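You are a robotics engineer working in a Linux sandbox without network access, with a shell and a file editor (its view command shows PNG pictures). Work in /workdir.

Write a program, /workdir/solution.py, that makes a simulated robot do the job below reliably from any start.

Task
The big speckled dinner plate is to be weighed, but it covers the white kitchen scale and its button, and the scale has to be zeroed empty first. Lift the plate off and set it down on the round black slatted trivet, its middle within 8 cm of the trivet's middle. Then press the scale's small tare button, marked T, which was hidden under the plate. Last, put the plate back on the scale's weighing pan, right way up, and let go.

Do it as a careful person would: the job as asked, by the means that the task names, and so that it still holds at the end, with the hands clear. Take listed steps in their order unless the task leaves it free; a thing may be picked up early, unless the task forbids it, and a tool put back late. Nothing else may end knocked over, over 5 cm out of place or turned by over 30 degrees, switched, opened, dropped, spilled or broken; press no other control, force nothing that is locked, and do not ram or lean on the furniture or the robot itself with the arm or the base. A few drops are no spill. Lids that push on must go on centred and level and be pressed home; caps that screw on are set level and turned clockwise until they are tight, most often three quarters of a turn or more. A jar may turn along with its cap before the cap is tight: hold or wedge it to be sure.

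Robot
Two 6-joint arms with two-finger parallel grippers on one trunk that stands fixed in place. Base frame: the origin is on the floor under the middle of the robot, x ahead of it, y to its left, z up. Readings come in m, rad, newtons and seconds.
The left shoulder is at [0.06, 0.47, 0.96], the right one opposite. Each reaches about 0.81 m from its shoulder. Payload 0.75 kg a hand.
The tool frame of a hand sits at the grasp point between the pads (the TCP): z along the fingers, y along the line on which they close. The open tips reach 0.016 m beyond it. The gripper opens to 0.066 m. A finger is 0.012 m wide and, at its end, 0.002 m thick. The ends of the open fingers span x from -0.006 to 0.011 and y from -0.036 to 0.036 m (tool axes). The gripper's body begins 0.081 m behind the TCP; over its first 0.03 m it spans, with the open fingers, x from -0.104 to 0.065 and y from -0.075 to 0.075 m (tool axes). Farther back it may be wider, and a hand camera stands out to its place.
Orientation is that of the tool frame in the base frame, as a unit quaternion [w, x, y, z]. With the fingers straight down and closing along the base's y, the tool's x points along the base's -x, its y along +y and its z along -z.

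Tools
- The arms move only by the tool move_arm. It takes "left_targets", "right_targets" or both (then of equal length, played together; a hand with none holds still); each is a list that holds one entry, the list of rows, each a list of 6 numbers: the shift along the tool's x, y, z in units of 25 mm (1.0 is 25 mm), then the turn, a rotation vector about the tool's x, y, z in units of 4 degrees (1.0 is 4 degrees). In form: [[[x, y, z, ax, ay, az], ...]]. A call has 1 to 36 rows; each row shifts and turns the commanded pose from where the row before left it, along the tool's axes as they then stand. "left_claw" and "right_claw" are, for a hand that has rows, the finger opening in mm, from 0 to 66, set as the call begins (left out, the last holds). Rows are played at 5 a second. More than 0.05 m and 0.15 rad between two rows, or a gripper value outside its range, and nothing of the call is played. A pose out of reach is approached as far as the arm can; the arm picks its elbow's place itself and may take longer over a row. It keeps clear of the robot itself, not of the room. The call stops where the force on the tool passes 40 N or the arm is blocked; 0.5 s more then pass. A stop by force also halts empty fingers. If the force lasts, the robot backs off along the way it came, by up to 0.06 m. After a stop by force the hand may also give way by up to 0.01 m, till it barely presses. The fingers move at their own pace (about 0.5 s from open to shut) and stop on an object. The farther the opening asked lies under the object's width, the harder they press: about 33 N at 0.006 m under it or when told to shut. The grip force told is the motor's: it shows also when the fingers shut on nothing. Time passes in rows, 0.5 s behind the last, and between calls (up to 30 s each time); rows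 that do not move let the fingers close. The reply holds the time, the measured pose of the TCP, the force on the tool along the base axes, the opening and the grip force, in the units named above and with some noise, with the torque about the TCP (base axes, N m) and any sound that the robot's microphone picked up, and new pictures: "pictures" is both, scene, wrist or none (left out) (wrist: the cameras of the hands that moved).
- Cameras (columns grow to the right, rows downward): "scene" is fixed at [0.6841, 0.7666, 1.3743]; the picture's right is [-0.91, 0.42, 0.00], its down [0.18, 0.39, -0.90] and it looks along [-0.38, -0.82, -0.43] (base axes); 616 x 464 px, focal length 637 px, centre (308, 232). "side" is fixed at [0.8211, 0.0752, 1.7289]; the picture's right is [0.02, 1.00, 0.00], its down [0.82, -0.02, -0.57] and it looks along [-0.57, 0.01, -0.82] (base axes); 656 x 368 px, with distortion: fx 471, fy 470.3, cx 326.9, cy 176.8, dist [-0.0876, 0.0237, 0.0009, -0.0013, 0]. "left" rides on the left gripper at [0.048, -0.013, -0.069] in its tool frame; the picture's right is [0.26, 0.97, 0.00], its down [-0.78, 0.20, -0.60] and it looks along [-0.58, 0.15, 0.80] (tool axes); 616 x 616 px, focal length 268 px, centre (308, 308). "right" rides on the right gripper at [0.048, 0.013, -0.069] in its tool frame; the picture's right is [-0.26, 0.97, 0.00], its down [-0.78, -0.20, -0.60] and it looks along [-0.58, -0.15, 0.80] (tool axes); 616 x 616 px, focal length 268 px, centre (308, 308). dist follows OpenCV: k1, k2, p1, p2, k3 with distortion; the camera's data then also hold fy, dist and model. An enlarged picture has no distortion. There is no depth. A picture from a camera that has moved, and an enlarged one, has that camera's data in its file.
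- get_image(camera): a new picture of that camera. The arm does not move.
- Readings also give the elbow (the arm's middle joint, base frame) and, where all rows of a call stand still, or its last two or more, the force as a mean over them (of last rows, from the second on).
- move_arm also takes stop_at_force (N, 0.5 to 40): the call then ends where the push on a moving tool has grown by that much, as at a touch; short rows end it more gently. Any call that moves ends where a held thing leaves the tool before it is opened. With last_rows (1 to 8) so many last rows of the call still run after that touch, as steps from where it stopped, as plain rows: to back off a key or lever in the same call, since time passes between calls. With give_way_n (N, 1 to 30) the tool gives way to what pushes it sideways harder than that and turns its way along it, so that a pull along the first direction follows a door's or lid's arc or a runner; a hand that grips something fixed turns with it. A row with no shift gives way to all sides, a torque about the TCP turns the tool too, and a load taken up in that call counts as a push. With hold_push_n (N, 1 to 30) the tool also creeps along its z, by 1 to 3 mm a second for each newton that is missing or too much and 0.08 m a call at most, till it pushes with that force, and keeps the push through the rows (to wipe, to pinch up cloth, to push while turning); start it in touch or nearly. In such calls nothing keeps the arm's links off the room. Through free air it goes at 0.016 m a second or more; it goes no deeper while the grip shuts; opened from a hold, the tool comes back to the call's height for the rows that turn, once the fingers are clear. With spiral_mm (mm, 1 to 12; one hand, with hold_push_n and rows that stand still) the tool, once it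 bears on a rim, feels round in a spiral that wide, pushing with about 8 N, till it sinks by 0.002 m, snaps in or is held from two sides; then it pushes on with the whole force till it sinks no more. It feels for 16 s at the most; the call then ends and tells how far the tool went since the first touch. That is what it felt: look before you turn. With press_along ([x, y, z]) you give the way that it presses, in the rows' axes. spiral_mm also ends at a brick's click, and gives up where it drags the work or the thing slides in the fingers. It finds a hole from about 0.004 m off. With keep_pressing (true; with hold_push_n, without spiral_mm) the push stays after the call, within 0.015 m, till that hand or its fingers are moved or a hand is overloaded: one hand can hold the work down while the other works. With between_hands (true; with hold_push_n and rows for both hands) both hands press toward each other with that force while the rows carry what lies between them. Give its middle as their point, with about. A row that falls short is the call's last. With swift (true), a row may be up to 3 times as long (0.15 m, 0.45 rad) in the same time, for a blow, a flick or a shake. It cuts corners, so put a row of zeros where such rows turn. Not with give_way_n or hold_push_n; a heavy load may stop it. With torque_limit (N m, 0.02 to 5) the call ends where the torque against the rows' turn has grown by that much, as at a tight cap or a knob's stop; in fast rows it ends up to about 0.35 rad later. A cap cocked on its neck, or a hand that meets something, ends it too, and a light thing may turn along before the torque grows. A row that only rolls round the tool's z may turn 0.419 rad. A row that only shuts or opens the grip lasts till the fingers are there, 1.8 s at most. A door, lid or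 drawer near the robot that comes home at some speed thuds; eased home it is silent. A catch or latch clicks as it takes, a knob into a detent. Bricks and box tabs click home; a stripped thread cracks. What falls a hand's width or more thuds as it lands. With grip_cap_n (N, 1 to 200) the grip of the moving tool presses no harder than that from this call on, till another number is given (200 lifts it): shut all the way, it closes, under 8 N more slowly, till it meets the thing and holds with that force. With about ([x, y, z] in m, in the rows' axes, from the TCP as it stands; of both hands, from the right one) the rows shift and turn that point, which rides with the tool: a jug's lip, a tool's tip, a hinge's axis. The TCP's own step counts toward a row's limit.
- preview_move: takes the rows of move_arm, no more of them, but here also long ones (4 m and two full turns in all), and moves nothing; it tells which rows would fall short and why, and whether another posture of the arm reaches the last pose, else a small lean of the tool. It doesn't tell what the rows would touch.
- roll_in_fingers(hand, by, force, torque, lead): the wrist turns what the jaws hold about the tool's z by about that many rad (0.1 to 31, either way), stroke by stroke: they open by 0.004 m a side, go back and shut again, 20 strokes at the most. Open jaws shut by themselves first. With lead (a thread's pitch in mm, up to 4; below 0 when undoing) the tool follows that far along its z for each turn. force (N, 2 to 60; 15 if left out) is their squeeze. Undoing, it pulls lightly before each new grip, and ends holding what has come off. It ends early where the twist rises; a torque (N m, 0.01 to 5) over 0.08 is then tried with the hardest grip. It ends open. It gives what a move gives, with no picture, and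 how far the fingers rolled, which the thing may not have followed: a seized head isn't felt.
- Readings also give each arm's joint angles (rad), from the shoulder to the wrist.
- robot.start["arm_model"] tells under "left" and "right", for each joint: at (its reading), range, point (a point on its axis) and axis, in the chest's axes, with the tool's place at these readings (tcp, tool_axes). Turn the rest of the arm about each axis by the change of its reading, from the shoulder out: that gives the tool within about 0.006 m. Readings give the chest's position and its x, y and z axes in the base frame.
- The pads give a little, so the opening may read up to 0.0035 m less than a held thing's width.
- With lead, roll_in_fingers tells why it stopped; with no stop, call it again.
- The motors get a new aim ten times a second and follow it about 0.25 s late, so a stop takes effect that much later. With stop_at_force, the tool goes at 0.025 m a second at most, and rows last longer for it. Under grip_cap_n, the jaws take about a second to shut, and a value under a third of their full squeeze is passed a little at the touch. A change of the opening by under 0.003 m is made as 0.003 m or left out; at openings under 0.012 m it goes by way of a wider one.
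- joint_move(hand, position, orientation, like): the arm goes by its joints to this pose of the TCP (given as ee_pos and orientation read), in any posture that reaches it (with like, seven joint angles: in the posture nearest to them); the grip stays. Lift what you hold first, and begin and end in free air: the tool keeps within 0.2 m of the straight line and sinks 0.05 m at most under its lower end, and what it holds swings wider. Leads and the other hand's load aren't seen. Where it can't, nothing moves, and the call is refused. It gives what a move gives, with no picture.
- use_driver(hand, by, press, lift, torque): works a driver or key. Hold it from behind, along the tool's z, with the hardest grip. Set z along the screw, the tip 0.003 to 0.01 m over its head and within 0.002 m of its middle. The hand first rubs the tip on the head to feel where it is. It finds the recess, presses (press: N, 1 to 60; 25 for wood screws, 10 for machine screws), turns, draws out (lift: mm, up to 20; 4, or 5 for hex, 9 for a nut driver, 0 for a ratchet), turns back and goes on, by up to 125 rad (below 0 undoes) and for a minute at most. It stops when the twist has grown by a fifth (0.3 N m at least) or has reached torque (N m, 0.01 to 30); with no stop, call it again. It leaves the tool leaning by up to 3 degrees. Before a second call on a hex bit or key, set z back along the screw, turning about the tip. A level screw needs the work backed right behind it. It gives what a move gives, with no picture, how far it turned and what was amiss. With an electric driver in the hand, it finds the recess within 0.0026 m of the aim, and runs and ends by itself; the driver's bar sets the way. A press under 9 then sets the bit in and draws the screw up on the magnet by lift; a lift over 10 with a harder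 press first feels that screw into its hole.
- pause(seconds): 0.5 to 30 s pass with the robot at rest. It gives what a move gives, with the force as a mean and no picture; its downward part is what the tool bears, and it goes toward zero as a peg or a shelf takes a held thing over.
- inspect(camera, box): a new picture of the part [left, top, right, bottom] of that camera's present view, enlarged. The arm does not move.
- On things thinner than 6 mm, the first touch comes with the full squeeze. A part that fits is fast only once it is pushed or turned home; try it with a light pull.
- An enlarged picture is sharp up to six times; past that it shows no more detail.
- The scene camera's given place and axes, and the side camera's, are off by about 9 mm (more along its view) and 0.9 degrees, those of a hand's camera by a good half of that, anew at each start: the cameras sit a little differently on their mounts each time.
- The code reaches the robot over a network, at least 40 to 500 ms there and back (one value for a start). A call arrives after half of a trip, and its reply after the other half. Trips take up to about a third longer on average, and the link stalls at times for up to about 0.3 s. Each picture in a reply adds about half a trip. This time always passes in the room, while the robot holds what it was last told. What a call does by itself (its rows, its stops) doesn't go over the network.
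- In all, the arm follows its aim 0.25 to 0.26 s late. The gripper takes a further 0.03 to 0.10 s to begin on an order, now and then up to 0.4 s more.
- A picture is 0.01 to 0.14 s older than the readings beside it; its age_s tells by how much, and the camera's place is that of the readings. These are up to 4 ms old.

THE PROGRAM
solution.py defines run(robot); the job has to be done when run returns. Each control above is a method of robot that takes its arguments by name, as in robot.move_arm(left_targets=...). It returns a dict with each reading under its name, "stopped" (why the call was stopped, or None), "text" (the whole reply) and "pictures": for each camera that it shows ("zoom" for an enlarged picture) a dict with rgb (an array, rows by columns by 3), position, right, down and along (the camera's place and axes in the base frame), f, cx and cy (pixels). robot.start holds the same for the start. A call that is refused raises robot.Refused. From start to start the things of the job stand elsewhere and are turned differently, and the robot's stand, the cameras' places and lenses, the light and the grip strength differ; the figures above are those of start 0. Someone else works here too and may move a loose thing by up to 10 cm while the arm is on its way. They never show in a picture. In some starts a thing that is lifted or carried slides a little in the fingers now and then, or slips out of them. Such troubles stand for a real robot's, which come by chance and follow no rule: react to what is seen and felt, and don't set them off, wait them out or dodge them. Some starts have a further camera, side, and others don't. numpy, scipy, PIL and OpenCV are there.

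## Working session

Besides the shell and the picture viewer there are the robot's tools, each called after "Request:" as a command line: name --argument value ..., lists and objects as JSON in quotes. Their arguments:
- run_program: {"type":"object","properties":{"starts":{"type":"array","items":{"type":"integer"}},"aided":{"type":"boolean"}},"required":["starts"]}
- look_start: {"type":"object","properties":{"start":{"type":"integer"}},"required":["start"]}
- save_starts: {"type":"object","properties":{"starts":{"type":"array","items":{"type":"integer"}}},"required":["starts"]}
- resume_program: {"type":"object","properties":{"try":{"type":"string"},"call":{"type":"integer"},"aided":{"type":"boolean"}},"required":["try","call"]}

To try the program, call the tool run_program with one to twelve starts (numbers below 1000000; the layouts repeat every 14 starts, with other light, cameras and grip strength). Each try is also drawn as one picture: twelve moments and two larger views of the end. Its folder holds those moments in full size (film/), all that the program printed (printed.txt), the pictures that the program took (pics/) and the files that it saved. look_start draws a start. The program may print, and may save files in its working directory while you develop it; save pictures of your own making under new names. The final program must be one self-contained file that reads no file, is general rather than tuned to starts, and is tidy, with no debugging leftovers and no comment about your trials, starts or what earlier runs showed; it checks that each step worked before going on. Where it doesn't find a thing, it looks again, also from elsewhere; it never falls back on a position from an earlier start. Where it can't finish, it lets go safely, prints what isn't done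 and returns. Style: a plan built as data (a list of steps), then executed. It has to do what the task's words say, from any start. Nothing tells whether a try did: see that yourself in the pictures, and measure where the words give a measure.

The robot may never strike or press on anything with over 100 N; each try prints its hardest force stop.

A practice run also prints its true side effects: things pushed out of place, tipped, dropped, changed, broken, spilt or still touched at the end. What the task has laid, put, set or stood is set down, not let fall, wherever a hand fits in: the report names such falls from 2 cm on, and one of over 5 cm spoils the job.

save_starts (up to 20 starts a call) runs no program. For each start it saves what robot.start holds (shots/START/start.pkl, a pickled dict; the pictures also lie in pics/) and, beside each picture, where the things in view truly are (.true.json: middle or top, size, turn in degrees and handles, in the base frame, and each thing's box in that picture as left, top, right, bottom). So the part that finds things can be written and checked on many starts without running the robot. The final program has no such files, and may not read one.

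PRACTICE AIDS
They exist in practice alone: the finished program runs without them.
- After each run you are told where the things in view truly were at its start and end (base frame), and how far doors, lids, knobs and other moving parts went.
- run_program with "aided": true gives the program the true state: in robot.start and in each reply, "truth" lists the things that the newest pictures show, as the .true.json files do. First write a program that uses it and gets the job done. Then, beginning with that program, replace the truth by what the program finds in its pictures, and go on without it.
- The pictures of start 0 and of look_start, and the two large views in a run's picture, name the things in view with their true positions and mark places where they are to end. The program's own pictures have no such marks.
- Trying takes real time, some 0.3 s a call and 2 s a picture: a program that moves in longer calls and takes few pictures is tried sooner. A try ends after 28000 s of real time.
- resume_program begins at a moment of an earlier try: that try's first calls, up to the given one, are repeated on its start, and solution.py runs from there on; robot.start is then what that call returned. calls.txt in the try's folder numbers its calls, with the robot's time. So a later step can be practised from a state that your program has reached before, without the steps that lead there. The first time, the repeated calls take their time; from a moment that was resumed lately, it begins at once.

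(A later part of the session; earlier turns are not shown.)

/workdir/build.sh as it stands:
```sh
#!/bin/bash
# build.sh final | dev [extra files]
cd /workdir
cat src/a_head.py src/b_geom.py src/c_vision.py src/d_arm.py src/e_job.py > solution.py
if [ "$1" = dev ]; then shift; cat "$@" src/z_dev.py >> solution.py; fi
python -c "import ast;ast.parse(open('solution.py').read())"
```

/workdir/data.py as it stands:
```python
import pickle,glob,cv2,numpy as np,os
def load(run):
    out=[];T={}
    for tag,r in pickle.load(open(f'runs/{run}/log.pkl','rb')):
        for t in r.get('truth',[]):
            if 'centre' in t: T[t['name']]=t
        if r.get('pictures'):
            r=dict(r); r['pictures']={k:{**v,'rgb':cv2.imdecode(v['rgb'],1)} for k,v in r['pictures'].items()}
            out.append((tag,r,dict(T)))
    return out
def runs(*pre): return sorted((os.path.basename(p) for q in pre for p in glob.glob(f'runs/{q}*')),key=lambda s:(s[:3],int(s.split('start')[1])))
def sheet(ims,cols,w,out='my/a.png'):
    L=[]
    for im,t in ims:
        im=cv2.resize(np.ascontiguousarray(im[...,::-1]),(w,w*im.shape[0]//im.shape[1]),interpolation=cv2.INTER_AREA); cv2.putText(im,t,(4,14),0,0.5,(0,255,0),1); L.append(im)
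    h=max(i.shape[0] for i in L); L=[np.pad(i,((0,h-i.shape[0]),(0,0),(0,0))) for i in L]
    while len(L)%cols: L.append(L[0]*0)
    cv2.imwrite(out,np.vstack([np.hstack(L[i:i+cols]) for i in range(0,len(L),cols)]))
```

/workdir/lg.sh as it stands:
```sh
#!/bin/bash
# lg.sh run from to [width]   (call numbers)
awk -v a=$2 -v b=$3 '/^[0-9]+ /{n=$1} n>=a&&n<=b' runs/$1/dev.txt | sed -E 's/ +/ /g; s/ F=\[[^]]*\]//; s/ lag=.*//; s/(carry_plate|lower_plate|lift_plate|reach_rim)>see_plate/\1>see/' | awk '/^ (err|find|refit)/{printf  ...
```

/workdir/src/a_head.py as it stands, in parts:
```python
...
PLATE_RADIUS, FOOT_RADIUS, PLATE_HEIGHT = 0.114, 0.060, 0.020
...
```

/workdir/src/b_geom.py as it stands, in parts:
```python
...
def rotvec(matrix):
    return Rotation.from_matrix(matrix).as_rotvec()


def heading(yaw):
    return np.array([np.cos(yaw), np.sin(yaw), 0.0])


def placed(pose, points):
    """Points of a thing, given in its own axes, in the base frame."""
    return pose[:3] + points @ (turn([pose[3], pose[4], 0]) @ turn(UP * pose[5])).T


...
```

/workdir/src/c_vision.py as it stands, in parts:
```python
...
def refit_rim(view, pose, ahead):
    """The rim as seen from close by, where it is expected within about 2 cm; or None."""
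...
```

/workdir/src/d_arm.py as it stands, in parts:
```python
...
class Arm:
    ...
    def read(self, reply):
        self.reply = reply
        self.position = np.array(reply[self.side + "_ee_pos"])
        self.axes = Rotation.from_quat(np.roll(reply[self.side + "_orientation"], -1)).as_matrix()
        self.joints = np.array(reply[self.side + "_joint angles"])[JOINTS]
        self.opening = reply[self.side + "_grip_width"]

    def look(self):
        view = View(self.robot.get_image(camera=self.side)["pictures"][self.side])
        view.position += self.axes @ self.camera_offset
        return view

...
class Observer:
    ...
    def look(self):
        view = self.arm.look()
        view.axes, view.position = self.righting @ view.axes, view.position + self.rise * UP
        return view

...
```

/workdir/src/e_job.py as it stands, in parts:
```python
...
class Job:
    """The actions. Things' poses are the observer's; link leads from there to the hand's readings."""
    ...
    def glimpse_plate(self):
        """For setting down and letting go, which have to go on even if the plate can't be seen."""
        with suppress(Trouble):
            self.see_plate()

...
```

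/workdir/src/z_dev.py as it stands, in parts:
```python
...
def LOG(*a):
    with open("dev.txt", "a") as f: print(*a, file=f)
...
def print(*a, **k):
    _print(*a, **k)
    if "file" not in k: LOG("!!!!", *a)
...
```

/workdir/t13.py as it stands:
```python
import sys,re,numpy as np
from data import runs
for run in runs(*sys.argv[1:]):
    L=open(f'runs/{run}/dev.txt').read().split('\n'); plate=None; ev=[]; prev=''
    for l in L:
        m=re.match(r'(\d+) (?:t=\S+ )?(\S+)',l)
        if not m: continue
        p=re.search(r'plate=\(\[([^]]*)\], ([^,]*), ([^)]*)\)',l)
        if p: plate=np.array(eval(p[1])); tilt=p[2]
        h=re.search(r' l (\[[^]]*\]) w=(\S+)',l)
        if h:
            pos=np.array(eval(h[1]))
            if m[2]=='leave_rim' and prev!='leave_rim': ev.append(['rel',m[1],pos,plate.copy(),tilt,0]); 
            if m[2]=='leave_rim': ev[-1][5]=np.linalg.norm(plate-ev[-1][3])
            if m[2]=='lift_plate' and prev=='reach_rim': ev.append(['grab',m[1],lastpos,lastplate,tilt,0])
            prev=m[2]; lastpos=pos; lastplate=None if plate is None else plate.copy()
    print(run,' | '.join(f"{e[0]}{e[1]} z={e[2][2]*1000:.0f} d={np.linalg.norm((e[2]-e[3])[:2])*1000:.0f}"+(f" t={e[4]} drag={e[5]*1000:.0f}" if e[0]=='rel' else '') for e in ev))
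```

Request:
run_program --starts '[2001,2002,2003,2004,2005,2006,2007,2008,2009,2010,2011,2012]' --aided true

```text
start 2001: the program ran to its end; ended at 118 s after 117 calls; force stops 0; side effects: none; picture: runs/019_start2001/film.png
truly, at the start (base frame, m): dinner plate middle [0.449, 0.205, 0.939], turned -90.0 degrees; trivet top [0.429, -0.111, 0.928], turned -174.0 degrees; kitchen scale tare button middle [0.385, 0.15, 0.929], slid to -0.0 (shut 0.0, open 0.002); kitchen scale pan top [0.489, 0.205, 0.928], turned -90.0 degrees; kitchen scale middle [0.471, 0.205, 0.919], turned -90.0 degrees; trivet middle [0.429, -0.111, 0.919], turned -174.0 degrees; chilli seed bowl middle [0.64, -0.5, 0.929], turned -90.0 degrees; front left burner knob middle [0.522, -0.772, 0.954], turned to 0.0 degrees (shut 0.0, open 170.0); serving plate middle [0.68, 0.275, 0.92], turned -90.0 degrees; sauce bowl middle [0.665, 0.035, 0.944], turned -90.0 degrees; tablespoon middle [0.625, -0.335, 0.919], turned 82.0 degrees
truly, at the end (base frame, m): dinner plate middle [0.484, 0.2, 0.939], turned -82.0 degrees; trivet top [0.429, -0.111, 0.928], turned -174.0 degrees; kitchen scale tare button middle [0.385, 0.15, 0.929], slid to -0.0 (shut 0.0, open 0.002); kitchen scale pan top [0.489, 0.205, 0.928], turned -90.0 degrees; kitchen scale middle [0.471, 0.205, 0.919], turned -90.0 degrees; trivet middle [0.429, -0.111, 0.919], turned -174.0 degrees; serving plate middle [0.68, 0.275, 0.92], turned -90.0 degrees; sauce bowl middle [0.665, 0.035, 0.944], turned -90.0 degrees; tablespoon middle [0.625, -0.335, 0.919], turned 82.0 degrees
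truly, parts that move: kitchen scale tare button slides from 0 (shut) to 2 (open) mm: -0 at the start, -0 to 2 on the way, -0 at the end; front left burner knob turns from 0 (shut) to 170 (open) degrees: 0 at the start, 0 to 0 on the way, 0 at the end; right pan cupboard door turns from 0 (shut) to 108 (open) degrees: 0 at the start, 0 to 0 on the way, 0 at the end; top drawer unit drawer slides from 0 (shut) to 475 (open) mm: 0 at the start, 0 to 0 on the way, 0 at the end; second drawer unit drawer slides from 0 (shut) to 475 (open) mm: 0 at the start, 0 to 0 on the way, 0 at the end
Done: the plate is back on the zeroed scale.

start 2002: the program ran to its end; ended at 121 s after 120 calls; force stops 0; side effects: none; picture: runs/019_start2002/film.png
truly, at the start (base frame, m): dinner plate middle [0.449, 0.255, 0.939], turned -90.0 degrees; trivet top [0.446, -0.076, 0.928], turned -36.0 degrees; kitchen scale pan top [0.489, 0.255, 0.928], turned -90.0 degrees; trivet middle [0.446, -0.076, 0.919], turned -36.0 degrees; kitchen scale middle [0.471, 0.255, 0.919], turned -90.0 degrees; serving plate middle [0.68, 0.325, 0.92], turned -90.0 degrees; sauce bowl middle [0.665, 0.085, 0.944], turned -90.0 degrees; tablespoon middle [0.625, -0.285, 0.919], turned 82.0 degrees
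truly, at the end (base frame, m): dinner plate middle [0.482, 0.255, 0.939], turned -86.0 degrees; trivet top [0.446, -0.076, 0.928], turned -36.0 degrees; kitchen scale tare button middle [0.385, 0.2, 0.929], slid to -0.0 (shut 0.0, open 0.002); kitchen scale pan top [0.489, 0.255, 0.928], turned -90.0 degrees; kitchen scale middle [0.471, 0.255, 0.919], turned -90.0 degrees; trivet middle [0.446, -0.076, 0.919], turned -36.0 degrees; serving plate middle [0.68, 0.325, 0.92], turned -90.0 degrees; sauce bowl middle [0.665, 0.085, 0.944], turned -90.0 degrees; tablespoon middle [0.625, -0.285, 0.919], turned 82.0 degrees
truly, parts that move: kitchen scale tare button slides from 0 (shut) to 2 (open) mm: -0 at the start, -0 to 2 on the way, -0 at the end; right pan cupboard door turns from 0 (shut) to 108 (open) degrees: 0 at the start, 0 to 0 on the way, 0 at the end; top drawer unit drawer slides from 0 (shut) to 475 (open) mm: 0 at the start, 0 to 0 on the way, 0 at the end; second drawer unit drawer slides from 0 (shut) to 475 (open) mm: 0 at the start, 0 to 0 on the way, 0 at the end
Done: the plate is back on the zeroed scale.

start 2003: the program ran to its end; ended at 136 s after 111 calls; force stops 0; side effects: none; picture: runs/019_start2003/film.png
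truly, at the start (base frame, m): dinner plate middle [0.449, 0.205, 0.939], turned -90.0 degrees; trivet top [0.394, -0.056, 0.928], turned 11.0 degrees; kitchen scale tare button middle [0.385, 0.15, 0.929], slid to -0.0 (shut 0.0, open 0.002); kitchen scale pan top [0.489, 0.205, 0.928], turned -90.0 degrees; kitchen scale middle [0.471, 0.205, 0.919], turned -90.0 degrees; trivet middle [0.394, -0.056, 0.919], turned 11.0 degrees; igniter button middle [0.54, -0.707, 0.951], slid to -0.0 (shut 0.0, open 0.006); chilli seed bowl middle [0.64, -0.5, 0.929], turned -90.0 degrees; front left burner knob middle [0.522, -0.772, 0.954], turned to 0.0 degrees (shut 0.0, open 170.0); tablespoon middle [0.625, -0.335, 0.919], turned 82.0 degrees
truly, at the end (base frame, m): dinner plate middle [0.483, 0.207, 0.939], turned -86.0 degrees; trivet top [0.394, -0.056, 0.928], turned 11.0 degrees; kitchen scale tare button middle [0.385, 0.15, 0.929], slid to -0.0 (shut 0.0, open 0.002); kitchen scale pan top [0.489, 0.205, 0.928], turned -90.0 degrees; kitchen scale middle [0.471, 0.205, 0.919], turned -90.0 degrees; trivet middle [0.394, -0.056, 0.919], turned 11.0 degrees; serving plate middle [0.68, 0.275, 0.92], turned -90.0 degrees; sauce bowl middle [0.665, 0.035, 0.944], turned -90.0 degrees; tablespoon middle [0.625, -0.335, 0.919], turned 82.0 degrees
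truly, parts that move: kitchen scale tare button slides from 0 (shut) to 2 (open) mm: -0 at the start, -0 to 2 on the way, -0 at the end; igniter button slides from 0 (shut) to 6 (open) mm: -0 at the start, -0 to -0 on the way, -0 at the end; front left burner knob turns from 0 (shut) to 170 (open) degrees: 0 at the start, 0 to 0 on the way, 0 at the end; right pan cupboard door turns from 0 (shut) to 108 (open) degrees: 0 at the start, 0 to 0 on the way, 0 at the end; top drawer unit drawer slides from 0 (shut) to 475 (open) mm: 0 at the start, 0 to 0 on the way, 0 at the end
Done: the plate is back on the zeroed scale.

start 2004: the program ran to its end; ended at 166 s after 119 calls; force stops 0; side effects: none; picture: runs/019_start2004/film.png
truly, at the start (base frame, m): dinner plate middle [0.449, 0.255, 0.939], turned -90.0 degrees; trivet top [0.409, -0.025, 0.928], turned -114.0 degrees; kitchen scale pan top [0.489, 0.255, 0.928], turned -90.0 degrees; kitchen scale middle [0.471, 0.255, 0.919], turned -90.0 degrees; igniter button middle [0.54, -0.657, 0.951], slid to -0.0 (shut 0.0, open 0.006); front left burner knob middle [0.522, -0.722, 0.954], turned to 0.0 degrees (shut 0.0, open 170.0); chilli seed bowl middle [0.64, -0.45, 0.929], turned -90.0 degrees; trivet middle [0.409, -0.025, 0.919], turned -114.0 degrees; steel skimmer middle [0.608, -0.765, 1.103], turned -142.0 degrees
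truly, at the end (base frame, m): dinner plate middle [0.487, 0.25, 0.939], turned -96.0 degrees; trivet top [0.409, -0.025, 0.928], turned -114.0 degrees; kitchen scale tare button middle [0.386, 0.199, 0.929], slid to -0.0 (shut 0.0, open 0.002); kitchen scale pan top [0.488, 0.257, 0.928], turned -88.0 degrees; kitchen scale middle [0.47, 0.257, 0.919], turned -88.0 degrees; trivet middle [0.409, -0.025, 0.919], turned -114.0 degrees; serving plate middle [0.68, 0.325, 0.92], turned -90.0 degrees; sauce bowl middle [0.665, 0.085, 0.944], turned -90.0 degrees; tablespoon middle [0.625, -0.285, 0.919], turned 82.0 degrees
truly, parts that move: igniter button slides from 0 (shut) to 6 (open) mm: -0 at the start, -0 to -0 on the way, -0 at the end; front left burner knob turns from 0 (shut) to 170 (open) degrees: 0 at the start, 0 to 0 on the way, 0 at the end; kitchen scale tare button slides from 0 (shut) to 2 (open) mm: -0 at the start, -0 to 2 on the way, -0 at the end; right pan cupboard door turns from 0 (shut) to 108 (open) degrees: 0 at the start, 0 to 0 on the way, 0 at the end; top drawer unit drawer slides from 0 (shut) to 475 (open) mm: 0 at the start, 0 to 0 on the way, 0 at the end
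Done: the plate is back on the zeroed scale.

start 2005: the program ran to its end; ended at 117 s after 111 calls; force stops 0; side effects: none; picture: runs/019_start2005/film.png
truly, at the start (base frame, m): dinner plate middle [0.499, 0.155, 0.939], turned -90.0 degrees; trivet top [0.481, -0.085, 0.928], turned -122.0 degrees; kitchen scale tare button middle [0.435, 0.1, 0.929], slid to -0.0 (shut 0.0, open 0.002); kitchen scale pan top [0.539, 0.155, 0.928], turned -90.0 degrees; trivet middle [0.481, -0.085, 0.919], turned -122.0 degrees; kitchen scale middle [0.521, 0.155, 0.919], turned -90.0 degrees
truly, at the end (base frame, m): dinner plate middle [0.533, 0.153, 0.939], turned -88.0 degrees; trivet top [0.481, -0.085, 0.928], turned -122.0 degrees; kitchen scale tare button middle [0.435, 0.1, 0.929], slid to -0.0 (shut 0.0, open 0.002); kitchen scale pan top [0.539, 0.155, 0.928], turned -90.0 degrees; kitchen scale middle [0.521, 0.155, 0.919], turned -90.0 degrees; trivet middle [0.481, -0.085, 0.919], turned -122.0 degrees; serving plate middle [0.73, 0.225, 0.92], turned -90.0 degrees; sauce bowl middle [0.715, -0.015, 0.944], turned -90.0 degrees
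truly, parts that move: kitchen scale tare button slides from 0 (shut) to 2 (open) mm: -0 at the start, -0 to 2 on the way, -0 at the end; right pan cupboard door turns from 0 (shut) to 108 (open) degrees: 0 at the start, 0 to 0 on the way, 0 at the end; top drawer unit drawer slides from 0 (shut) to 475 (open) mm: 0 at the start, 0 to 0 on the way, 0 at the end
Done: the plate is back on the zeroed scale.

start 2006: the program ran to its end; ended at 119 s after 115 calls; force stops 0; side effects: none; picture: runs/019_start2006/film.png
truly, at the start (base frame, m): dinner plate middle [0.399, 0.255, 0.939], turned -90.0 degrees; trivet top [0.356, 0.033, 0.928], turned 63.0 degrees; kitchen scale pan top [0.439, 0.255, 0.928], turned -90.0 degrees; kitchen scale middle [0.421, 0.255, 0.919], turned -90.0 degrees; igniter button middle [0.49, -0.657, 0.951], slid to -0.0 (shut 0.0, open 0.006); serving plate middle [0.63, 0.325, 0.92], turned -90.0 degrees; trivet middle [0.356, 0.033, 0.919], turned 63.0 degrees; front left burner knob middle [0.472, -0.722, 0.954], turned to 0.0 degrees (shut 0.0, open 170.0); chilli seed bowl middle [0.59, -0.45, 0.929], turned -90.0 degrees; steel skimmer middle [0.558, -0.765, 1.103], turned -142.0 degrees; steel kadai middle [0.622, -0.71, 1.076], turned -89.0 degrees; teaspoon middle [0.64, 0.495, 0.917], turned -10.0 degrees; sauce bowl middle [0.615, 0.085, 0.944], turned -90.0 degrees; tablespoon middle [0.575, -0.285, 0.919], turned 82.0 degrees; pan support middle [0.622, -0.71, 1.012], turned -43.0 degrees; garlic bulb middle [0.6, 0.635, 0.947], turned -70.0 degrees
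truly, at the end (base frame, m): dinner plate middle [0.433, 0.248, 0.939], turned -89.0 degrees; trivet top [0.356, 0.033, 0.928], turned 63.0 degrees; kitchen scale tare button middle [0.335, 0.2, 0.929], slid to -0.0 (shut 0.0, open 0.002); kitchen scale pan top [0.439, 0.255, 0.928], turned -90.0 degrees; kitchen scale middle [0.421, 0.255, 0.919], turned -90.0 degrees; trivet middle [0.356, 0.033, 0.919], turned 63.0 degrees; tablespoon middle [0.575, -0.285, 0.919], turned 82.0 degrees; serving plate middle [0.63, 0.325, 0.92], turned -90.0 degrees; sauce bowl middle [0.615, 0.085, 0.944], turned -90.0 degrees
truly, parts that move: igniter button slides from 0 (shut) to 6 (open) mm: -0 at the start, -0 to -0 on the way, -0 at the end; front left burner knob turns from 0 (shut) to 170 (open) degrees: 0 at the start, 0 to 0 on the way, 0 at the end; kitchen scale tare button slides from 0 (shut) to 2 (open) mm: -0 at the start, -0 to 2 on the way, -0 at the end; right pan cupboard door turns from 0 (shut) to 108 (open) degrees: 0 at the start, 0 to 0 on the way, 0 at the end; top drawer unit drawer slides from 0 (shut) to 475 (open) mm: 0 at the start, 0 to 0 on the way, 0 at the end
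Done: the plate is back on the zeroed scale.

start 2007: the program ran to its end; ended at 117 s after 111 calls; force stops 0; side effects: none; picture: runs/019_start2007/film.png
truly, at the start (base frame, m): dinner plate middle [0.399, 0.205, 0.939], turned -90.0 degrees; trivet top [0.39, 0.004, 0.928], turned -87.0 degrees; kitchen scale pan top [0.439, 0.205, 0.928], turned -90.0 degrees; kitchen scale middle [0.421, 0.205, 0.919], turned -90.0 degrees; trivet middle [0.39, 0.004, 0.919], turned -87.0 degrees; chilli seed bowl middle [0.59, -0.5, 0.929], turned -90.0 degrees; front left burner knob middle [0.472, -0.772, 0.954], turned to 0.0 degrees (shut 0.0, open 170.0); tablespoon middle [0.575, -0.335, 0.919], turned 82.0 degrees; serving plate middle [0.63, 0.275, 0.92], turned -90.0 degrees; sauce bowl middle [0.615, 0.035, 0.944], turned -90.0 degrees; steel skimmer middle [0.558, -0.815, 1.103], turned -142.0 degrees; steel kadai middle [0.622, -0.76, 1.076], turned -89.0 degrees
truly, at the end (base frame, m): dinner plate middle [0.435, 0.203, 0.939], turned -80.0 degrees; trivet top [0.39, 0.004, 0.928], turned -87.0 degrees; kitchen scale tare button middle [0.336, 0.15, 0.929], slid to -0.0 (shut 0.0, open 0.002); kitchen scale pan top [0.439, 0.205, 0.928], turned -90.0 degrees; kitchen scale middle [0.421, 0.205, 0.919], turned -90.0 degrees; trivet middle [0.39, 0.004, 0.919], turned -87.0 degrees; serving plate middle [0.63, 0.275, 0.92], turned -90.0 degrees; sauce bowl middle [0.615, 0.035, 0.944], turned -90.0 degrees; tablespoon middle [0.575, -0.335, 0.919], turned 82.0 degrees
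truly, parts that move: front left burner knob turns from 0 (shut) to 170 (open) degrees: 0 at the start, 0 to 0 on the way, 0 at the end; kitchen scale tare button slides from 0 (shut) to 2 (open) mm: -0 at the start, -0 to 2 on the way, -0 at the end; right pan cupboard door turns from 0 (shut) to 108 (open) degrees: 0 at the start, 0 to 0 on the way, 0 at the end; top drawer unit drawer slides from 0 (shut) to 475 (open) mm: 0 at the start, 0 to 0 on the way, 0 at the end
Done: the plate is back on the zeroed scale.

start 2008: the program ran to its end; ended at 138 s after 114 calls; force stops 0; side effects: none; picture: runs/019_start2008/film.png
truly, at the start (base frame, m): dinner plate middle [0.399, 0.055, 0.939], turned -90.0 degrees; trivet top [0.395, -0.168, 0.928], turned 14.0 degrees; kitchen scale tare button middle [0.335, 0.0, 0.929], slid to -0.0 (shut 0.0, open 0.002); kitchen scale pan top [0.439, 0.055, 0.928], turned -90.0 degrees; trivet middle [0.395, -0.168, 0.919], turned 14.0 degrees; kitchen scale middle [0.421, 0.055, 0.919], turned -90.0 degrees; sauce bowl middle [0.615, -0.115, 0.944], turned -90.0 degrees; serving plate middle [0.63, 0.125, 0.92], turned -90.0 degrees
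truly, at the end (base frame, m): dinner plate middle [0.434, 0.057, 0.939], turned -84.0 degrees; trivet top [0.395, -0.168, 0.928], turned 14.0 degrees; kitchen scale tare button middle [0.335, 0.0, 0.929], slid to -0.0 (shut 0.0, open 0.002); kitchen scale pan top [0.439, 0.055, 0.928], turned -90.0 degrees; kitchen scale middle [0.421, 0.055, 0.919], turned -90.0 degrees; trivet middle [0.395, -0.168, 0.919], turned 14.0 degrees; sauce bowl middle [0.615, -0.115, 0.944], turned -90.0 degrees; serving plate middle [0.63, 0.125, 0.92], turned -90.0 degrees
truly, parts that move: kitchen scale tare button slides from 0 (shut) to 2 (open) mm: -0 at the start, -0 to 2 on the way, -0 at the end; right pan cupboard door turns from 0 (shut) to 108 (open) degrees: 0 at the start, 0 to 0 on the way, 0 at the end; top drawer unit drawer slides from 0 (shut) to 475 (open) mm: 0 at the start, 0 to 0 on the way, 0 at the end
Done: the plate is back on the zeroed scale.

start 2009: the program ran to its end; ended at 123 s after 114 calls; force stops 0; side effects: none; picture: runs/019_start2009/film.png
truly, at the start (base frame, m): dinner plate middle [0.449, 0.205, 0.939], turned -90.0 degrees; trivet top [0.438, -0.067, 0.928], turned 25.0 degrees; kitchen scale pan top [0.489, 0.205, 0.928], turned -90.0 degrees; kitchen scale middle [0.471, 0.205, 0.919], turned -90.0 degrees; igniter button middle [0.54, -0.707, 0.951], slid to -0.0 (shut 0.0, open 0.006); chilli seed bowl middle [0.64, -0.5, 0.929], turned -90.0 degrees; front left burner knob middle [0.522, -0.772, 0.954], turned to 0.0 degrees (shut 0.0, open 170.0); serving plate middle [0.68, 0.275, 0.92], turned -90.0 degrees; trivet middle [0.438, -0.067, 0.919], turned 25.0 degrees; tablespoon middle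 [0.625, -0.335, 0.919], turned 82.0 degrees
truly, at the end (base frame, m): dinner plate middle [0.484, 0.202, 0.939], turned -85.0 degrees; trivet top [0.438, -0.067, 0.928], turned 25.0 degrees; kitchen scale tare button middle [0.385, 0.15, 0.929], slid to -0.0 (shut 0.0, open 0.002); kitchen scale pan top [0.489, 0.205, 0.928], turned -90.0 degrees; kitchen scale middle [0.471, 0.205, 0.919], turned -90.0 degrees; trivet middle [0.438, -0.067, 0.919], turned 25.0 degrees; serving plate middle [0.68, 0.275, 0.92], turned -90.0 degrees; sauce bowl middle [0.665, 0.035, 0.944], turned -90.0 degrees; tablespoon middle [0.625, -0.335, 0.919], turned 82.0 degrees
truly, parts that move: igniter button slides from 0 (shut) to 6 (open) mm: -0 at the start, -0 to -0 on the way, -0 at the end; front left burner knob turns from 0 (shut) to 170 (open) degrees: 0 at the start, 0 to 0 on the way, 0 at the end; kitchen scale tare button slides from 0 (shut) to 2 (open) mm: -0 at the start, -0 to 2 on the way, -0 at the end; right pan cupboard door turns from 0 (shut) to 108 (open) degrees: 0 at the start, 0 to 0 on the way, 0 at the end; top drawer unit drawer slides from 0 (shut) to 475 (open) mm: 0 at the start, 0 to 0 on the way, 0 at the end
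Done: the plate is back on the zeroed scale.

start 2010: the program ran to its end; ended at 117 s after 114 calls; force stops 0; side effects: none; picture: runs/019_start2010/film.png
truly, at the start (base frame, m): dinner plate middle [0.449, 0.205, 0.939], turned -90.0 degrees; trivet top [0.456, -0.066, 0.928], turned -100.0 degrees; kitchen scale pan top [0.489, 0.205, 0.928], turned -90.0 degrees; kitchen scale middle [0.471, 0.205, 0.919], turned -90.0 degrees; trivet middle [0.456, -0.066, 0.919], turned -100.0 degrees; serving plate middle [0.68, 0.275, 0.92], turned -90.0 degrees; sauce bowl middle [0.665, 0.035, 0.944], turned -90.0 degrees; teaspoon middle [0.69, 0.445, 0.917], turned -10.0 degrees; garlic bulb middle [0.65, 0.585, 0.947], turned -70.0 degrees
truly, at the end (base frame, m): dinner plate middle [0.483, 0.201, 0.939], turned -96.0 degrees; trivet top [0.456, -0.066, 0.928], turned -100.0 degrees; kitchen scale tare button middle [0.385, 0.15, 0.929], slid to -0.0 (shut 0.0, open 0.002); kitchen scale pan top [0.489, 0.205, 0.928], turned -90.0 degrees; kitchen scale middle [0.471, 0.205, 0.919], turned -90.0 degrees; trivet middle [0.456, -0.066, 0.919], turned -100.0 degrees; serving plate middle [0.68, 0.275, 0.92], turned -90.0 degrees; sauce bowl middle [0.665, 0.035, 0.944], turned -90.0 degrees; tablespoon middle [0.625, -0.335, 0.919], turned 82.0 degrees
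truly, parts that move: kitchen scale tare button slides from 0 (shut) to 2 (open) mm: -0 at the start, -0 to 2 on the way, -0 at the end; right pan cupboard door turns from 0 (shut) to 108 (open) degrees: 0 at the start, 0 to 0 on the way, 0 at the end; top drawer unit drawer slides from 0 (shut) to 475 (open) mm: 0 at the start, 0 to 0 on the way, 0 at the end; second drawer unit drawer slides from 0 (shut) to 475 (open) mm: 0 at the start, 0 to 0 on the way, 0 at the end
Done: the plate is back on the zeroed scale.

start 2011: the program ran to its end; ended at 151 s after 114 calls; force stops 0; side effects: none; picture: runs/019_start2011/film.png
truly, at the start (base frame, m): dinner plate middle [0.399, 0.205, 0.939], turned -90.0 degrees; trivet top [0.377, -0.042, 0.928], turned 127.0 degrees; kitchen scale tare button middle [0.335, 0.15, 0.929], slid to -0.0 (shut 0.0, open 0.002); kitchen scale pan top [0.439, 0.205, 0.928], turned -90.0 degrees; kitchen scale middle [0.421, 0.205, 0.919], turned -90.0 degrees; chilli seed bowl middle [0.59, -0.5, 0.929], turned -90.0 degrees; serving plate middle [0.63, 0.275, 0.92], turned -90.0 degrees; trivet middle [0.377, -0.042, 0.919], turned 127.0 degrees; front left burner knob middle [0.472, -0.772, 0.954], turned to 0.0 degrees (shut 0.0, open 170.0); tablespoon middle [0.575, -0.335, 0.919], turned 82.0 degrees; sauce bowl middle [0.615, 0.035, 0.944], turned -90.0 degrees; steel skimmer middle [0.558, -0.815, 1.103], turned -142.0 degrees; teaspoon middle [0.64, 0.445, 0.917], turned -10.0 degrees; steel kadai middle [0.622, -0.76, 1.076], turned -89.0 degrees
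truly, at the end (base frame, m): dinner plate middle [0.432, 0.202, 0.939], turned -79.0 degrees; trivet top [0.377, -0.042, 0.928], turned 127.0 degrees; kitchen scale tare button middle [0.335, 0.15, 0.929], slid to -0.0 (shut 0.0, open 0.002); kitchen scale pan top [0.439, 0.205, 0.928], turned -90.0 degrees; kitchen scale middle [0.421, 0.205, 0.919], turned -90.0 degrees; trivet middle [0.377, -0.042, 0.919], turned 127.0 degrees; serving plate middle [0.63, 0.275, 0.92], turned -90.0 degrees; tablespoon middle [0.575, -0.335, 0.919], turned 82.0 degrees; sauce bowl middle [0.615, 0.035, 0.944], turned -90.0 degrees
truly, parts that move: kitchen scale tare button slides from 0 (shut) to 2 (open) mm: -0 at the start, -0 to 2 on the way, -0 at the end; front left burner knob turns from 0 (shut) to 170 (open) degrees: 0 at the start, 0 to 0 on the way, 0 at the end; right pan cupboard door turns from 0 (shut) to 108 (open) degrees: 0 at the start, 0 to 0 on the way, 0 at the end; top drawer unit drawer slides from 0 (shut) to 475 (open) mm: 0 at the start, 0 to 0 on the way, 0 at the end
Done: the plate is back on the zeroed scale.

start 2012: the program ran to its end; ended at 112 s after 112 calls; force stops 0; side effects: none; picture: runs/019_start2012/film.png
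truly, at the start (base frame, m): dinner plate middle [0.399, 0.205, 0.939], turned -90.0 degrees; trivet top [0.343, -0.052, 0.928], turned -93.0 degrees; kitchen scale tare button middle [0.335, 0.15, 0.929], slid to -0.0 (shut 0.0, open 0.002); kitchen scale pan top [0.439, 0.205, 0.928], turned -90.0 degrees; trivet middle [0.343, -0.052, 0.919], turned -93.0 degrees; kitchen scale middle [0.421, 0.205, 0.919], turned -90.0 degrees; serving plate middle [0.63, 0.275, 0.92], turned -90.0 degrees; sauce bowl middle [0.615, 0.035, 0.944], turned -90.0 degrees; teaspoon middle [0.64, 0.445, 0.917], turned -10.0 degrees; tablespoon middle [0.575, -0.335, 0.919], turned 82.0 degrees
truly, at the end (base frame, m): dinner plate middle [0.435, 0.204, 0.939], turned -89.0 degrees; trivet top [0.343, -0.052, 0.928], turned -93.0 degrees; kitchen scale tare button middle [0.335, 0.15, 0.929], slid to -0.0 (shut 0.0, open 0.002); kitchen scale pan top [0.439, 0.205, 0.928], turned -90.0 degrees; kitchen scale middle [0.421, 0.205, 0.919], turned -90.0 degrees; trivet middle [0.343, -0.052, 0.919], turned -93.0 degrees; serving plate middle [0.63, 0.275, 0.92], turned -90.0 degrees; sauce bowl middle [0.615, 0.035, 0.944], turned -90.0 degrees; tablespoon middle [0.575, -0.335, 0.919], turned 82.0 degrees
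truly, parts that move: kitchen scale tare button slides from 0 (shut) to 2 (open) mm: -0 at the start, -0 to 2 on the way, -0 at the end; right pan cupboard door turns from 0 (shut) to 108 (open) degrees: 0 at the start, 0 to 0 on the way, 0 at the end; top drawer unit drawer slides from 0 (shut) to 475 (open) mm: 0 at the start, 0 to 0 on the way, 0 at the end
Done: the plate is back on the zeroed scale.
```

```bash
cd /workdir && python rep.py 019; ./lg.sh 019_start2004 76 119 240
```

```text
019_start2001 n=117 gf=33 tilt=8 z=0.975 48:leave_rim:plate[-4, 1, 0] 50:leave_rim:plate[-7, 4, 1]
019_start2002 n=120 gf=34 tilt=9 z=0.978 35:slid+10
019_start2003 n=111 gf=33 tilt=7 z=0.977 
019_start2004 n=119 gf=22 tilt=23 z=0.983 
019_start2005 n=111 gf=34 tilt=6 z=0.98 
019_start2006 n=115 gf=30 tilt=7 z=0.975 
019_start2007 n=111 gf=30 tilt=10 z=0.978 
019_start2008 n=114 gf=29 tilt=10 z=0.974 
019_start2009 n=114 gf=28 tilt=11 z=0.968 
019_start2010 n=114 gf=34 tilt=7 z=0.978 
019_start2011 n=114 gf=34 tilt=9 z=0.972 
019_start2012 n=112 gf=25 tilt=13 z=0.969 

76 t=109.2 reach_rim l [0.3018, 0.046, 0.9564] w=0.0246 gf=0.0  err=[ 0.5 -0.4 1. ] rot=[-0. -0.1 0.2]
77 reach_rim PIC left refit_rim -> [ 0.4302 -0.0018 0.9317] [-0.3 4. -0. ]
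78 reach_rim>see PIC right find_discs -> [ 0.4342 -0.0336 0.9501] [-0.4 -0.2 0. ]
79 t=112.6 reach_rim l [0.3083, 0.0424, 0.9542] w=0.0246 gf=0.0  err=[-0.5 -0.4 0. ] rot=[ 0.1 -0.2 -0. ]
80 t=114.4 reach_rim l [0.3218, 0.0377, 0.9472] w=0.0246 gf=0.0  err=[-0.1 -0.2 0.6] rot=[-0.2 0.2 0.2]
81 t=116.0 reach_rim l [0.3372, 0.0308, 0.9398] w=0.0242 gf=0.1  err=[-1.2 -0.9 2.8] rot=[-0.4 -0. 0. ]
82 t=118.0 lift_plate l [0.3392, 0.0296, 0.9415] w=0.0051 gf=20.7 plate=([0.42, -0.027, 0.939], 0, -110.0)
83 t=120.2 lift_plate l [0.339, 0.0293, 0.9868] w=0.004 gf=21.3 plate=([0.418, -0.029, 0.962], 15, -111.0) err=[-0.2 -0.3 4.7] rot=[-0.5 -0.3 0.1]
84 lift_plate>see PIC right plate=([0.418, -0.029, 0.963], 15, -111.0) find_discs -> [ 0.4353 -0.0377 0.9735] [ 7.2 12.6 0. ]
85 carry_plate>heading_for PREVIEW every row is in reach
86 t=123.9 carry_plate>steer l [0.3708, 0.1103, 0.9896] w=0.0037 gf=21.5 plate=([0.453, 0.05, 0.961], 17, -111.0) err=[ 0.4 0.8 -3.1] rot=[ 0.4 0.2 -0.1]
87 carry_plate>see PIC right plate=([0.453, 0.05, 0.962], 17, -111.0) find_discs -> [0.4755 0.0391 0.972 ] [ 6. 15.6 0. ]
88 carry_plate>heading_for PREVIEW every row is in reach
89 t=127.2 carry_plate>steer l [0.3644, 0.1679, 0.9983] w=0.0044 gf=21.0 plate=([0.453, 0.117, 0.96], 23, -105.0) err=[ 0. -1.3 -1.1] rot=[ 0.1 0.3 -0.1]
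90 carry_plate>see PIC right find_discs -> [0.4695 0.0952 0.9901] [ 6.6 24. -0. ]
91 carry_plate>heading_for PREVIEW every row is in reach
92 t=130.6 carry_plate>steer l [0.3656, 0.2305, 1.0062] w=0.0044 gf=21.2 plate=([0.46, 0.193, 0.97], 22, -97.0) err=[0.5 1.3 0.9] rot=[-0.2 -0.4 0.1]
93 carry_plate>see PIC right plate=([0.46, 0.194, 0.97], 22, -97.0) find_discs -> [0.4912 0.1815 0.979 ] [ 1.6 21.9 -0. ]
94 carry_plate>heading_for PREVIEW every row is in reach
95 t=133.9 carry_plate>steer l [0.3459, 0.279, 1.0179] w=0.0044 gf=20.7 plate=([0.445, 0.257, 0.983], 22, -89.0) err=[-0.4 -0.4 -0.8] rot=[-0.1 0.1 -0. ]
96 carry_plate>see PIC right plate=([0.445, 0.258, 0.982], 22, -89.0) find_discs -> [0.4794 0.2474 0.9908] [-1.5 22. -0. ]
97 carry_plate>heading_for PREVIEW every row is in reach
98 t=136.9 carry_plate>steer l [0.3777, 0.2829, 1.0175] w=0.0044 gf=20.7 plate=([0.475, 0.252, 0.98], 23, -94.0) err=[-1.1 0.2 -1.3] rot=[ 0.3 0.3 -0. ]
99 carry_plate>see PIC right find_discs -> [0.5093 0.2395 0.9887] [ 1.2 22.6 -0. ]
100 t=139.7 lower_plate l [0.3783, 0.2838, 1.0] w=0.0044 gf=21.2 plate=([0.475, 0.251, 0.962], 23, -94.0) err=[0.6 0.9 1.3] rot=[-0.2 -0.2 0.1]
101 lower_plate>glimpse_plate>see_plate PIC right plate=([0.475, 0.251, 0.962], 22, -94.0) find_discs -> [0.509 0.2368 0.9721] [ 0.8 22.5 -0. ]
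102 t=142.2 lower_plate l [0.3788, 0.2831, 0.9949] w=0.004 gf=20.9 plate=([0.477, 0.25, 0.96], 21, -94.0) err=[1.1 0.2 2.2] rot=[-0.1 -0.4 0. ]
103 lower_plate>glimpse_plate>see_plate PIC right plate=([0.477, 0.25, 0.96], 20, -94.0) find_discs -> [0.5105 0.2352 0.9702] [ 0.5 20.7 -0. ]
104 t=144.6 lower_plate l [0.3792, 0.2819, 0.9957] w=0.0143 gf=1.0 plate=([0.477, 0.249, 0.959], 19, -95.0)
105 t=148.2 lower_plate l [0.3818, 0.2839, 0.937] w=0.0141 gf=0.0 plate=([0.487, 0.25, 0.939], 0, -96.0) err=[ 0.1 0.4 -0.1] rot=[ 0. 0.1 -0. ]
106 t=149.5 lower_plate l [0.3833, 0.2826, 0.9379] w=0.0238 gf=0.0  err=[ 1.6 -0.9 2.8] rot=[-0.4 -0.5 -0.1]
107 leave_rim>glimpse_plate>see_plate PIC right find_discs -> [0.5168 0.2359 0.9484] [-0. 0.2 -0. ]
108 t=151.8 leave_rim l [0.3768, 0.282, 0.9396] w=0.024 gf=0.1  err=[ 0.8 -0. -1.5] rot=[ 0.2 -0. 0. ]
109 leave_rim>glimpse_plate>see_plate PIC right find_discs -> [0.5166 0.2357 0.9486] [-0. 0.2 0. ]
110 t=154.2 leave_rim l [0.3669, 0.2813, 0.9433] w=0.024 gf=0.2  err=[ 0.1 0. -1.8] rot=[ 0.2 -0. 0. ]
111 leave_rim>glimpse_plate>see_plate PIC right find_discs -> [0.5165 0.2354 0.9489] [-0.1 0.2 0. ]
112 t=156.5 leave_rim l [0.3542, 0.2812, 0.9489] w=0.024 gf=0.0  err=[ 0.2 1. -1.7] rot=[0.6 0.3 0.1]
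113 leave_rim>glimpse_plate>see_plate PIC right find_discs -> [0.5169 0.2359 0.9484] [0. 0.2 0. ]
114 t=159.2 leave_rim l [0.334, 0.2778, 0.9593] w=0.024 gf=0.0  err=[ 1. -0.7 -0.5] rot=[-0.2 -0.1 -0.4]
115 leave_rim>glimpse_plate>see_plate PIC right find_discs -> [0.5169 0.2361 0.9483] [0. 0.2 0. ]
116 t=162.0 leave_rim l [0.3146, 0.277, 1.0462] w=0.024 gf=0.1  err=[-1.1 0.7 -1.1] rot=[0.2 0.2 0. ]
117 t=163.3 clear_hand l [0.3143, 0.2777, 1.0574] w=0.024 gf=0.0  err=[-0.3 0.7 -0.7] rot=[ 0.1 -0.1 0. ]
118 t=165.2 clear_hand l [0.3141, 0.2772, 1.0585] w=0.0658 gf=0.2 
119 check_on_pan>see_plate PIC right find_discs -> [0.5167 0.2357 0.9486] [-0.1 0.2 0. ]
!!!! Done: the plate is back on the zeroed scale.
```

```bash
cd /workdir && ./lg.sh 019_start2001 23 58 240; python t13.py 019
```

```text
23 t=25.3 reach_rim l [0.3332, 0.2502, 0.956] w=0.0244 gf=0.0  err=[-0.2 0.5 -0.8] rot=[-0.2 -0.1 -0.3]
24 t=26.7 reach_rim l [0.3514, 0.2478, 0.9491] w=0.0244 gf=0.1  err=[-0.1 -0.4 0.8] rot=[-0.3 -0.1 -0.4]
25 t=28.3 lift_plate l [0.3527, 0.2461, 0.9518] w=0.0056 gf=32.9 plate=([0.45, 0.204, 0.94], 1, -90.0)
26 t=30.1 lift_plate l [0.3522, 0.2443, 0.995] w=0.0026 gf=32.8 plate=([0.451, 0.203, 0.975], 7, -89.0) err=[-0.5 -1.8 0.7] rot=[-0.2 -0.3 -0.4]
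27 lift_plate>see PIC right find_discs -> [0.4693 0.2007 0.9844] [0.7 6.8 0. ] find_trivet -> [ 0.4375 -0.11 0.928 ] [0. 0. 0.]
28 carry_plate>heading_for PREVIEW every row is in reach
29 t=32.5 carry_plate>steer l [0.3154, 0.1751, 0.983] w=0.0026 gf=33.0 plate=([0.409, 0.127, 0.963], 7, -94.0) err=[-0.1 -0. 0.4] rot=[-0.1 -0.1 -0. ]
30 carry_plate>see PIC right plate=([0.409, 0.126, 0.964], 7, -94.0) find_discs -> [0.4265 0.1254 0.974 ] [1. 7.1 0. ] find_trivet -> [ 0.4375 -0.11 0.928 ] [0. 0. 0.]
31 carry_plate>heading_for PREVIEW every row is in reach
32 t=34.8 carry_plate>steer l [0.3219, 0.105, 0.9802] w=0.0026 gf=33.2 plate=([0.411, 0.049, 0.961], 7, -99.0) err=[-0.4 0. -1.1] rot=[ 0.1 0.2 -0.1]
33 carry_plate>see PIC right find_discs -> [0.4257 0.048 0.9717] [1.8 7. 0. ] find_trivet -> [ 0.4375 -0.11 0.928 ] [0. 0. 0.]
34 carry_plate>heading_for PREVIEW every row is in reach
35 t=37.1 carry_plate>steer l [0.33, 0.0347, 0.9806] w=0.0026 gf=32.9 plate=([0.414, -0.028, 0.962], 7, -103.0) err=[-0.2 0.5 -0.3] rot=[-0. 0.3 0.2]
36 carry_plate>see PIC right find_discs -> [ 0.4268 -0.0283 0.9734] [2.4 6.7 0. ] find_trivet -> None
37 carry_plate>heading_for PREVIEW every row is in reach
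38 t=39.5 carry_plate>steer l [0.3379, -0.0379, 0.9785] w=0.0026 gf=32.9 plate=([0.416, -0.108, 0.961], 7, -108.0) err=[-0. 1.2 -0.9] rot=[0. 0.1 0.2]
39 carry_plate>see PIC right find_discs -> [ 0.4268 -0.107 0.9727] [3. 5.7 0. ] find_trivet -> None
40 t=41.8 lower_plate l [0.3387, -0.0377, 0.9582] w=0.0026 gf=33.0 plate=([0.417, -0.108, 0.944], 5, -108.0) err=[0.8 0.2 3.8] rot=[-0. -0.6 0.1]
41 lower_plate>glimpse_plate>see_plate PIC right find_discs -> [ 0.427 -0.107 0.9554] [1.9 3.8 0. ]
42 t=43.3 lower_plate l [0.3388, -0.0378, 0.9569] w=0.0139 gf=0.7 plate=([0.417, -0.107, 0.941], 2, -108.0) trivet=([0.429, -0.111, 0.919], 0, -173.0)
43 t=46.3 lower_plate l [0.3396, -0.0399, 0.9511] w=0.0139 gf=1.0 plate=([0.418, -0.109, 0.939], 1, -108.0) err=[-1.3 -1.1 -0.7] rot=[0.3 0.2 0.1]
44 t=47.3 lower_plate l [0.341, -0.0396, 0.9544] w=0.0238 gf=0.0 plate=([0.418, -0.109, 0.939], 0, -108.0) err=[ 0.1 -0.8 4.6] rot=[-0.5 0. -0.1]
45 leave_rim>glimpse_plate>see_plate PIC right find_discs -> [ 0.4274 -0.1072 0.9503] [-0.4 -0.3 -0. ]
46 t=48.8 leave_rim l [0.3354, -0.0362, 0.9569] w=0.0241 gf=0.1 plate=([0.418, -0.108, 0.939], 0, -108.0) err=[ 1.2 0.2 -0.3] rot=[ 0.1 -0.1 -0.1]
47 leave_rim>glimpse_plate>see_plate PIC right find_discs -> [ 0.4271 -0.1071 0.9505] [-0.4 -0.1 -0. ]
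48 t=50.4 leave_rim l [0.3257, -0.0321, 0.9602] w=0.0241 gf=0.8 plate=([0.414, -0.107, 0.939], 1, -108.0) trivet=([0.429, -0.111, 0.919], 0, -174.0) err=[ 0. 0.4 -0.4] rot=[-0.1 0.5 0.1]
49 leave_rim>glimpse_plate>see_plate PIC right find_discs -> [ 0.4239 -0.1057 0.9511] [-0.2 0.4 0. ]
50 t=51.9 leave_rim l [0.3135, -0.0265, 0.9648] w=0.0241 gf=0.8 plate=([0.407, -0.103, 0.94], 2, -108.0) err=[-0.2 0.5 -0.6] rot=[-0.2 -0.1 0.3]
51 leave_rim>glimpse_plate>see_plate PIC right plate=([0.407, -0.103, 0.941], 2, -108.0) find_discs -> [ 0.4165 -0.1018 0.9526] [0.4 1.1 0. ]
52 t=53.6 leave_rim l [0.2943, -0.0181, 0.971] w=0.0238 gf=0.0 plate=([0.406, -0.103, 0.939], 0, -107.0) err=[ 0.2 -0.2 3.7] rot=[-0.2 0.2 -0.2]
53 leave_rim>glimpse_plate>see_plate PIC right find_discs -> [ 0.4152 -0.1012 0.9506] [-0.5 -0.2 0. ]
54 t=55.6 leave_rim l [0.2776, -0.0101, 1.0576] w=0.0238 gf=0.0  err=[ 0.3 0.1 -0.3] rot=[ 0. -0.2 -0.1]
55 check_on_trivet>see_plate PIC right find_discs -> [ 0.4151 -0.1012 0.9508] [-0.6 -0.2 0. ]
56 see_scale PIC right find_scale -> [0.488 0.2007 0.9266] [ 0.1 0.2 -1.6]
57 t=59.5 reach_button l [0.3824, 0.2243, 1.0667] w=0.0657 gf=0.1  err=[-0.4 -0.5 -2.5] rot=[ 0.6 0.5 -0.1]
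58 reach_button PIC left find_scale -> [0.4493 0.2186 0.9203] [-0.7 3.3 2.6]

019_start2001 grab25 z=949 d=107 | rel46 z=957 d=109 t=0 drag=13 | grab82 z=948 d=108 | rel106 z=955 d=114 t=0 drag=0
019_start2002 grab25 z=947 d=93 | rel49 z=961 d=110 t=0 drag=0 | grab85 z=947 d=96 | rel109 z=948 d=98 t=0 drag=0
019_start2003 grab25 z=948 d=101 | rel43 z=959 d=112 t=0 drag=1 | grab79 z=946 d=100 | rel100 z=951 d=105 t=0 drag=0
019_start2004 grab25 z=934 d=101 | rel46 z=943 d=101 t=0 drag=0 | grab82 z=940 d=100 | rel108 z=940 d=115 t=0 drag=0
019_start2005 grab25 z=959 d=102 | rel43 z=964 d=111 t=0 drag=0 | grab79 z=956 d=102 | rel100 z=960 d=113 t=0 drag=0
019_start2006 grab25 z=950 d=99 | rel43 z=956 d=106 t=0 drag=0 | grab81 z=951 d=99 | rel104 z=953 d=103 t=0 drag=0
019_start2007 grab25 z=943 d=99 | rel43 z=950 d=106 t=0 drag=0 | grab79 z=941 d=97 | rel100 z=947 d=97 t=0 drag=0
019_start2008 grab25 z=953 d=103 | rel46 z=964 d=111 t=0 drag=1 | grab82 z=950 d=102 | rel103 z=953 d=105 t=0 drag=0
019_start2009 grab25 z=946 d=101 | rel46 z=956 d=105 t=0 drag=1 | grab82 z=945 d=100 | rel103 z=950 d=103 t=0 drag=0
019_start2010 grab25 z=938 d=100 | rel46 z=953 d=100 t=0 drag=3 | grab82 z=939 d=97 | rel103 z=943 d=99 t=0 drag=0
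019_start2011 grab25 z=948 d=109 | rel46 z=952 d=113 t=0 drag=0 | grab82 z=945 d=102 | rel103 z=948 d=110 t=0 drag=0
019_start2012 grab25 z=954 d=100 | rel43 z=960 d=104 t=0 drag=0 | grab80 z=955 d=100 | rel101 z=954 d=107 t=0 drag=0
```

```bash
cd /workdir && cat > t15.py <<'EOF'
import sys,re,numpy as np
from data import runs
for run in runs(*sys.argv[1:]):
    L=open(f'runs/{run}/dev.txt').read().split('\n'); ev=[]; prev=''; pos=None; err=None
    for l in L:
        e=re.search(r'err=\[([^]]*)\]',l)
        if e: err=np.array([float(v) for v in e[1].split()])
        m=re.match(r'(\d+) (?:t=\S+ )?(\S+)',l)
        if not m: continue
        h=re.search(r' l (\[[^]]*\]) w=(\S+)',l)
        if h:
            if m[2]=='leave_rim' and prev!='leave_rim': ev.append(f"rel z={pos[2]*1000:.1f} target={pos[2]*1000-err[2]:.1f}")
            if m[2]=='lift_plate' and prev=='reach_rim': ev.append(f"grab z={pos[2]*1000:.1f} target={pos[2]*1000-err[2]:.1f}")
            prev=m[2]; pos=np.array(eval(h[1]))
    print(run,' | '.join(ev))
EOF
python t15.py 019
```

```text
019_start2001 grab z=949.1 target=948.3 | rel z=954.4 target=949.8 | grab z=947.8 target=947.3 | rel z=953.0 target=951.2
019_start2002 grab z=946.6 target=944.5 | rel z=955.9 target=951.7 | grab z=946.8 target=947.2 | rel z=948.4 target=946.3
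019_start2003 grab z=947.7 target=947.4 | rel z=953.4 target=951.0 | grab z=946.1 target=945.8 | rel z=949.7 target=948.4
019_start2004 grab z=934.5 target=934.9 | rel z=940.7 target=940.3 | grab z=939.8 target=937.0 | rel z=937.9 target=935.1
019_start2005 grab z=959.0 target=958.7 | rel z=958.9 target=956.5 | grab z=956.3 target=956.3 | rel z=958.6 target=956.1
019_start2006 grab z=950.4 target=951.0 | rel z=953.7 target=951.7 | grab z=950.7 target=950.2 | rel z=950.3 target=947.8
019_start2007 grab z=942.9 target=942.3 | rel z=945.9 target=944.4 | grab z=940.6 target=941.5 | rel z=943.5 target=942.0
019_start2008 grab z=953.3 target=952.0 | rel z=955.5 target=953.6 | grab z=949.9 target=950.2 | rel z=951.7 target=951.9
019_start2009 grab z=946.5 target=947.1 | rel z=950.3 target=947.9 | grab z=945.3 target=945.4 | rel z=947.9 target=947.0
019_start2010 grab z=938.4 target=938.2 | rel z=948.9 target=944.3 | grab z=938.8 target=938.9 | rel z=942.4 target=940.8
019_start2011 grab z=947.6 target=946.8 | rel z=948.3 target=949.5 | grab z=945.4 target=944.7 | rel z=947.5 target=946.3
019_start2012 grab z=954.4 target=954.7 | rel z=954.9 target=953.9 | grab z=954.9 target=954.8 | rel z=952.9 target=951.4
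```

```bash
cd /workdir && cat > src/x_look.py <<'EOF'


_leave = Job.leave_rim
def _leave_look(self):
    h = self.hand; ahead = heading(self.yaw)
    self.glimpse_plate()
    expected = self.plate + np.r_[self.link, rotvec(self.upright)[:2], 0]
    rim = refit_rim(h.look(), expected, ahead)
    LOG("      expected edge in tool", (placed(expected, -PLATE_RADIUS * ahead) - h.position) @ h.axes * 1000)
    if rim is not None: LOG("      EDGE in tool", (placed(rim, -PLATE_RADIUS * ahead) - h.position) @ h.axes * 1000)
    _leave(self)
Job.leave_rim = _leave_look
_lift = Job.lift_plate
def _lift_look(self):
    h = self.hand; ahead = heading(self.yaw)
    expected = self.plate + np.r_[self.link, rotvec(self.upright)[:2], 0]
    rim = refit_rim(h.look(), expected, ahead)
    if rim is not None: LOG("      EDGE0 in tool", (placed(rim, -PLATE_RADIUS * ahead) - h.position) @ h.axes * 1000)
    _lift(self)
Job.lift_plate = _lift_look
EOF
./build.sh dev src/x_look.py
```

```text
(no output)
```

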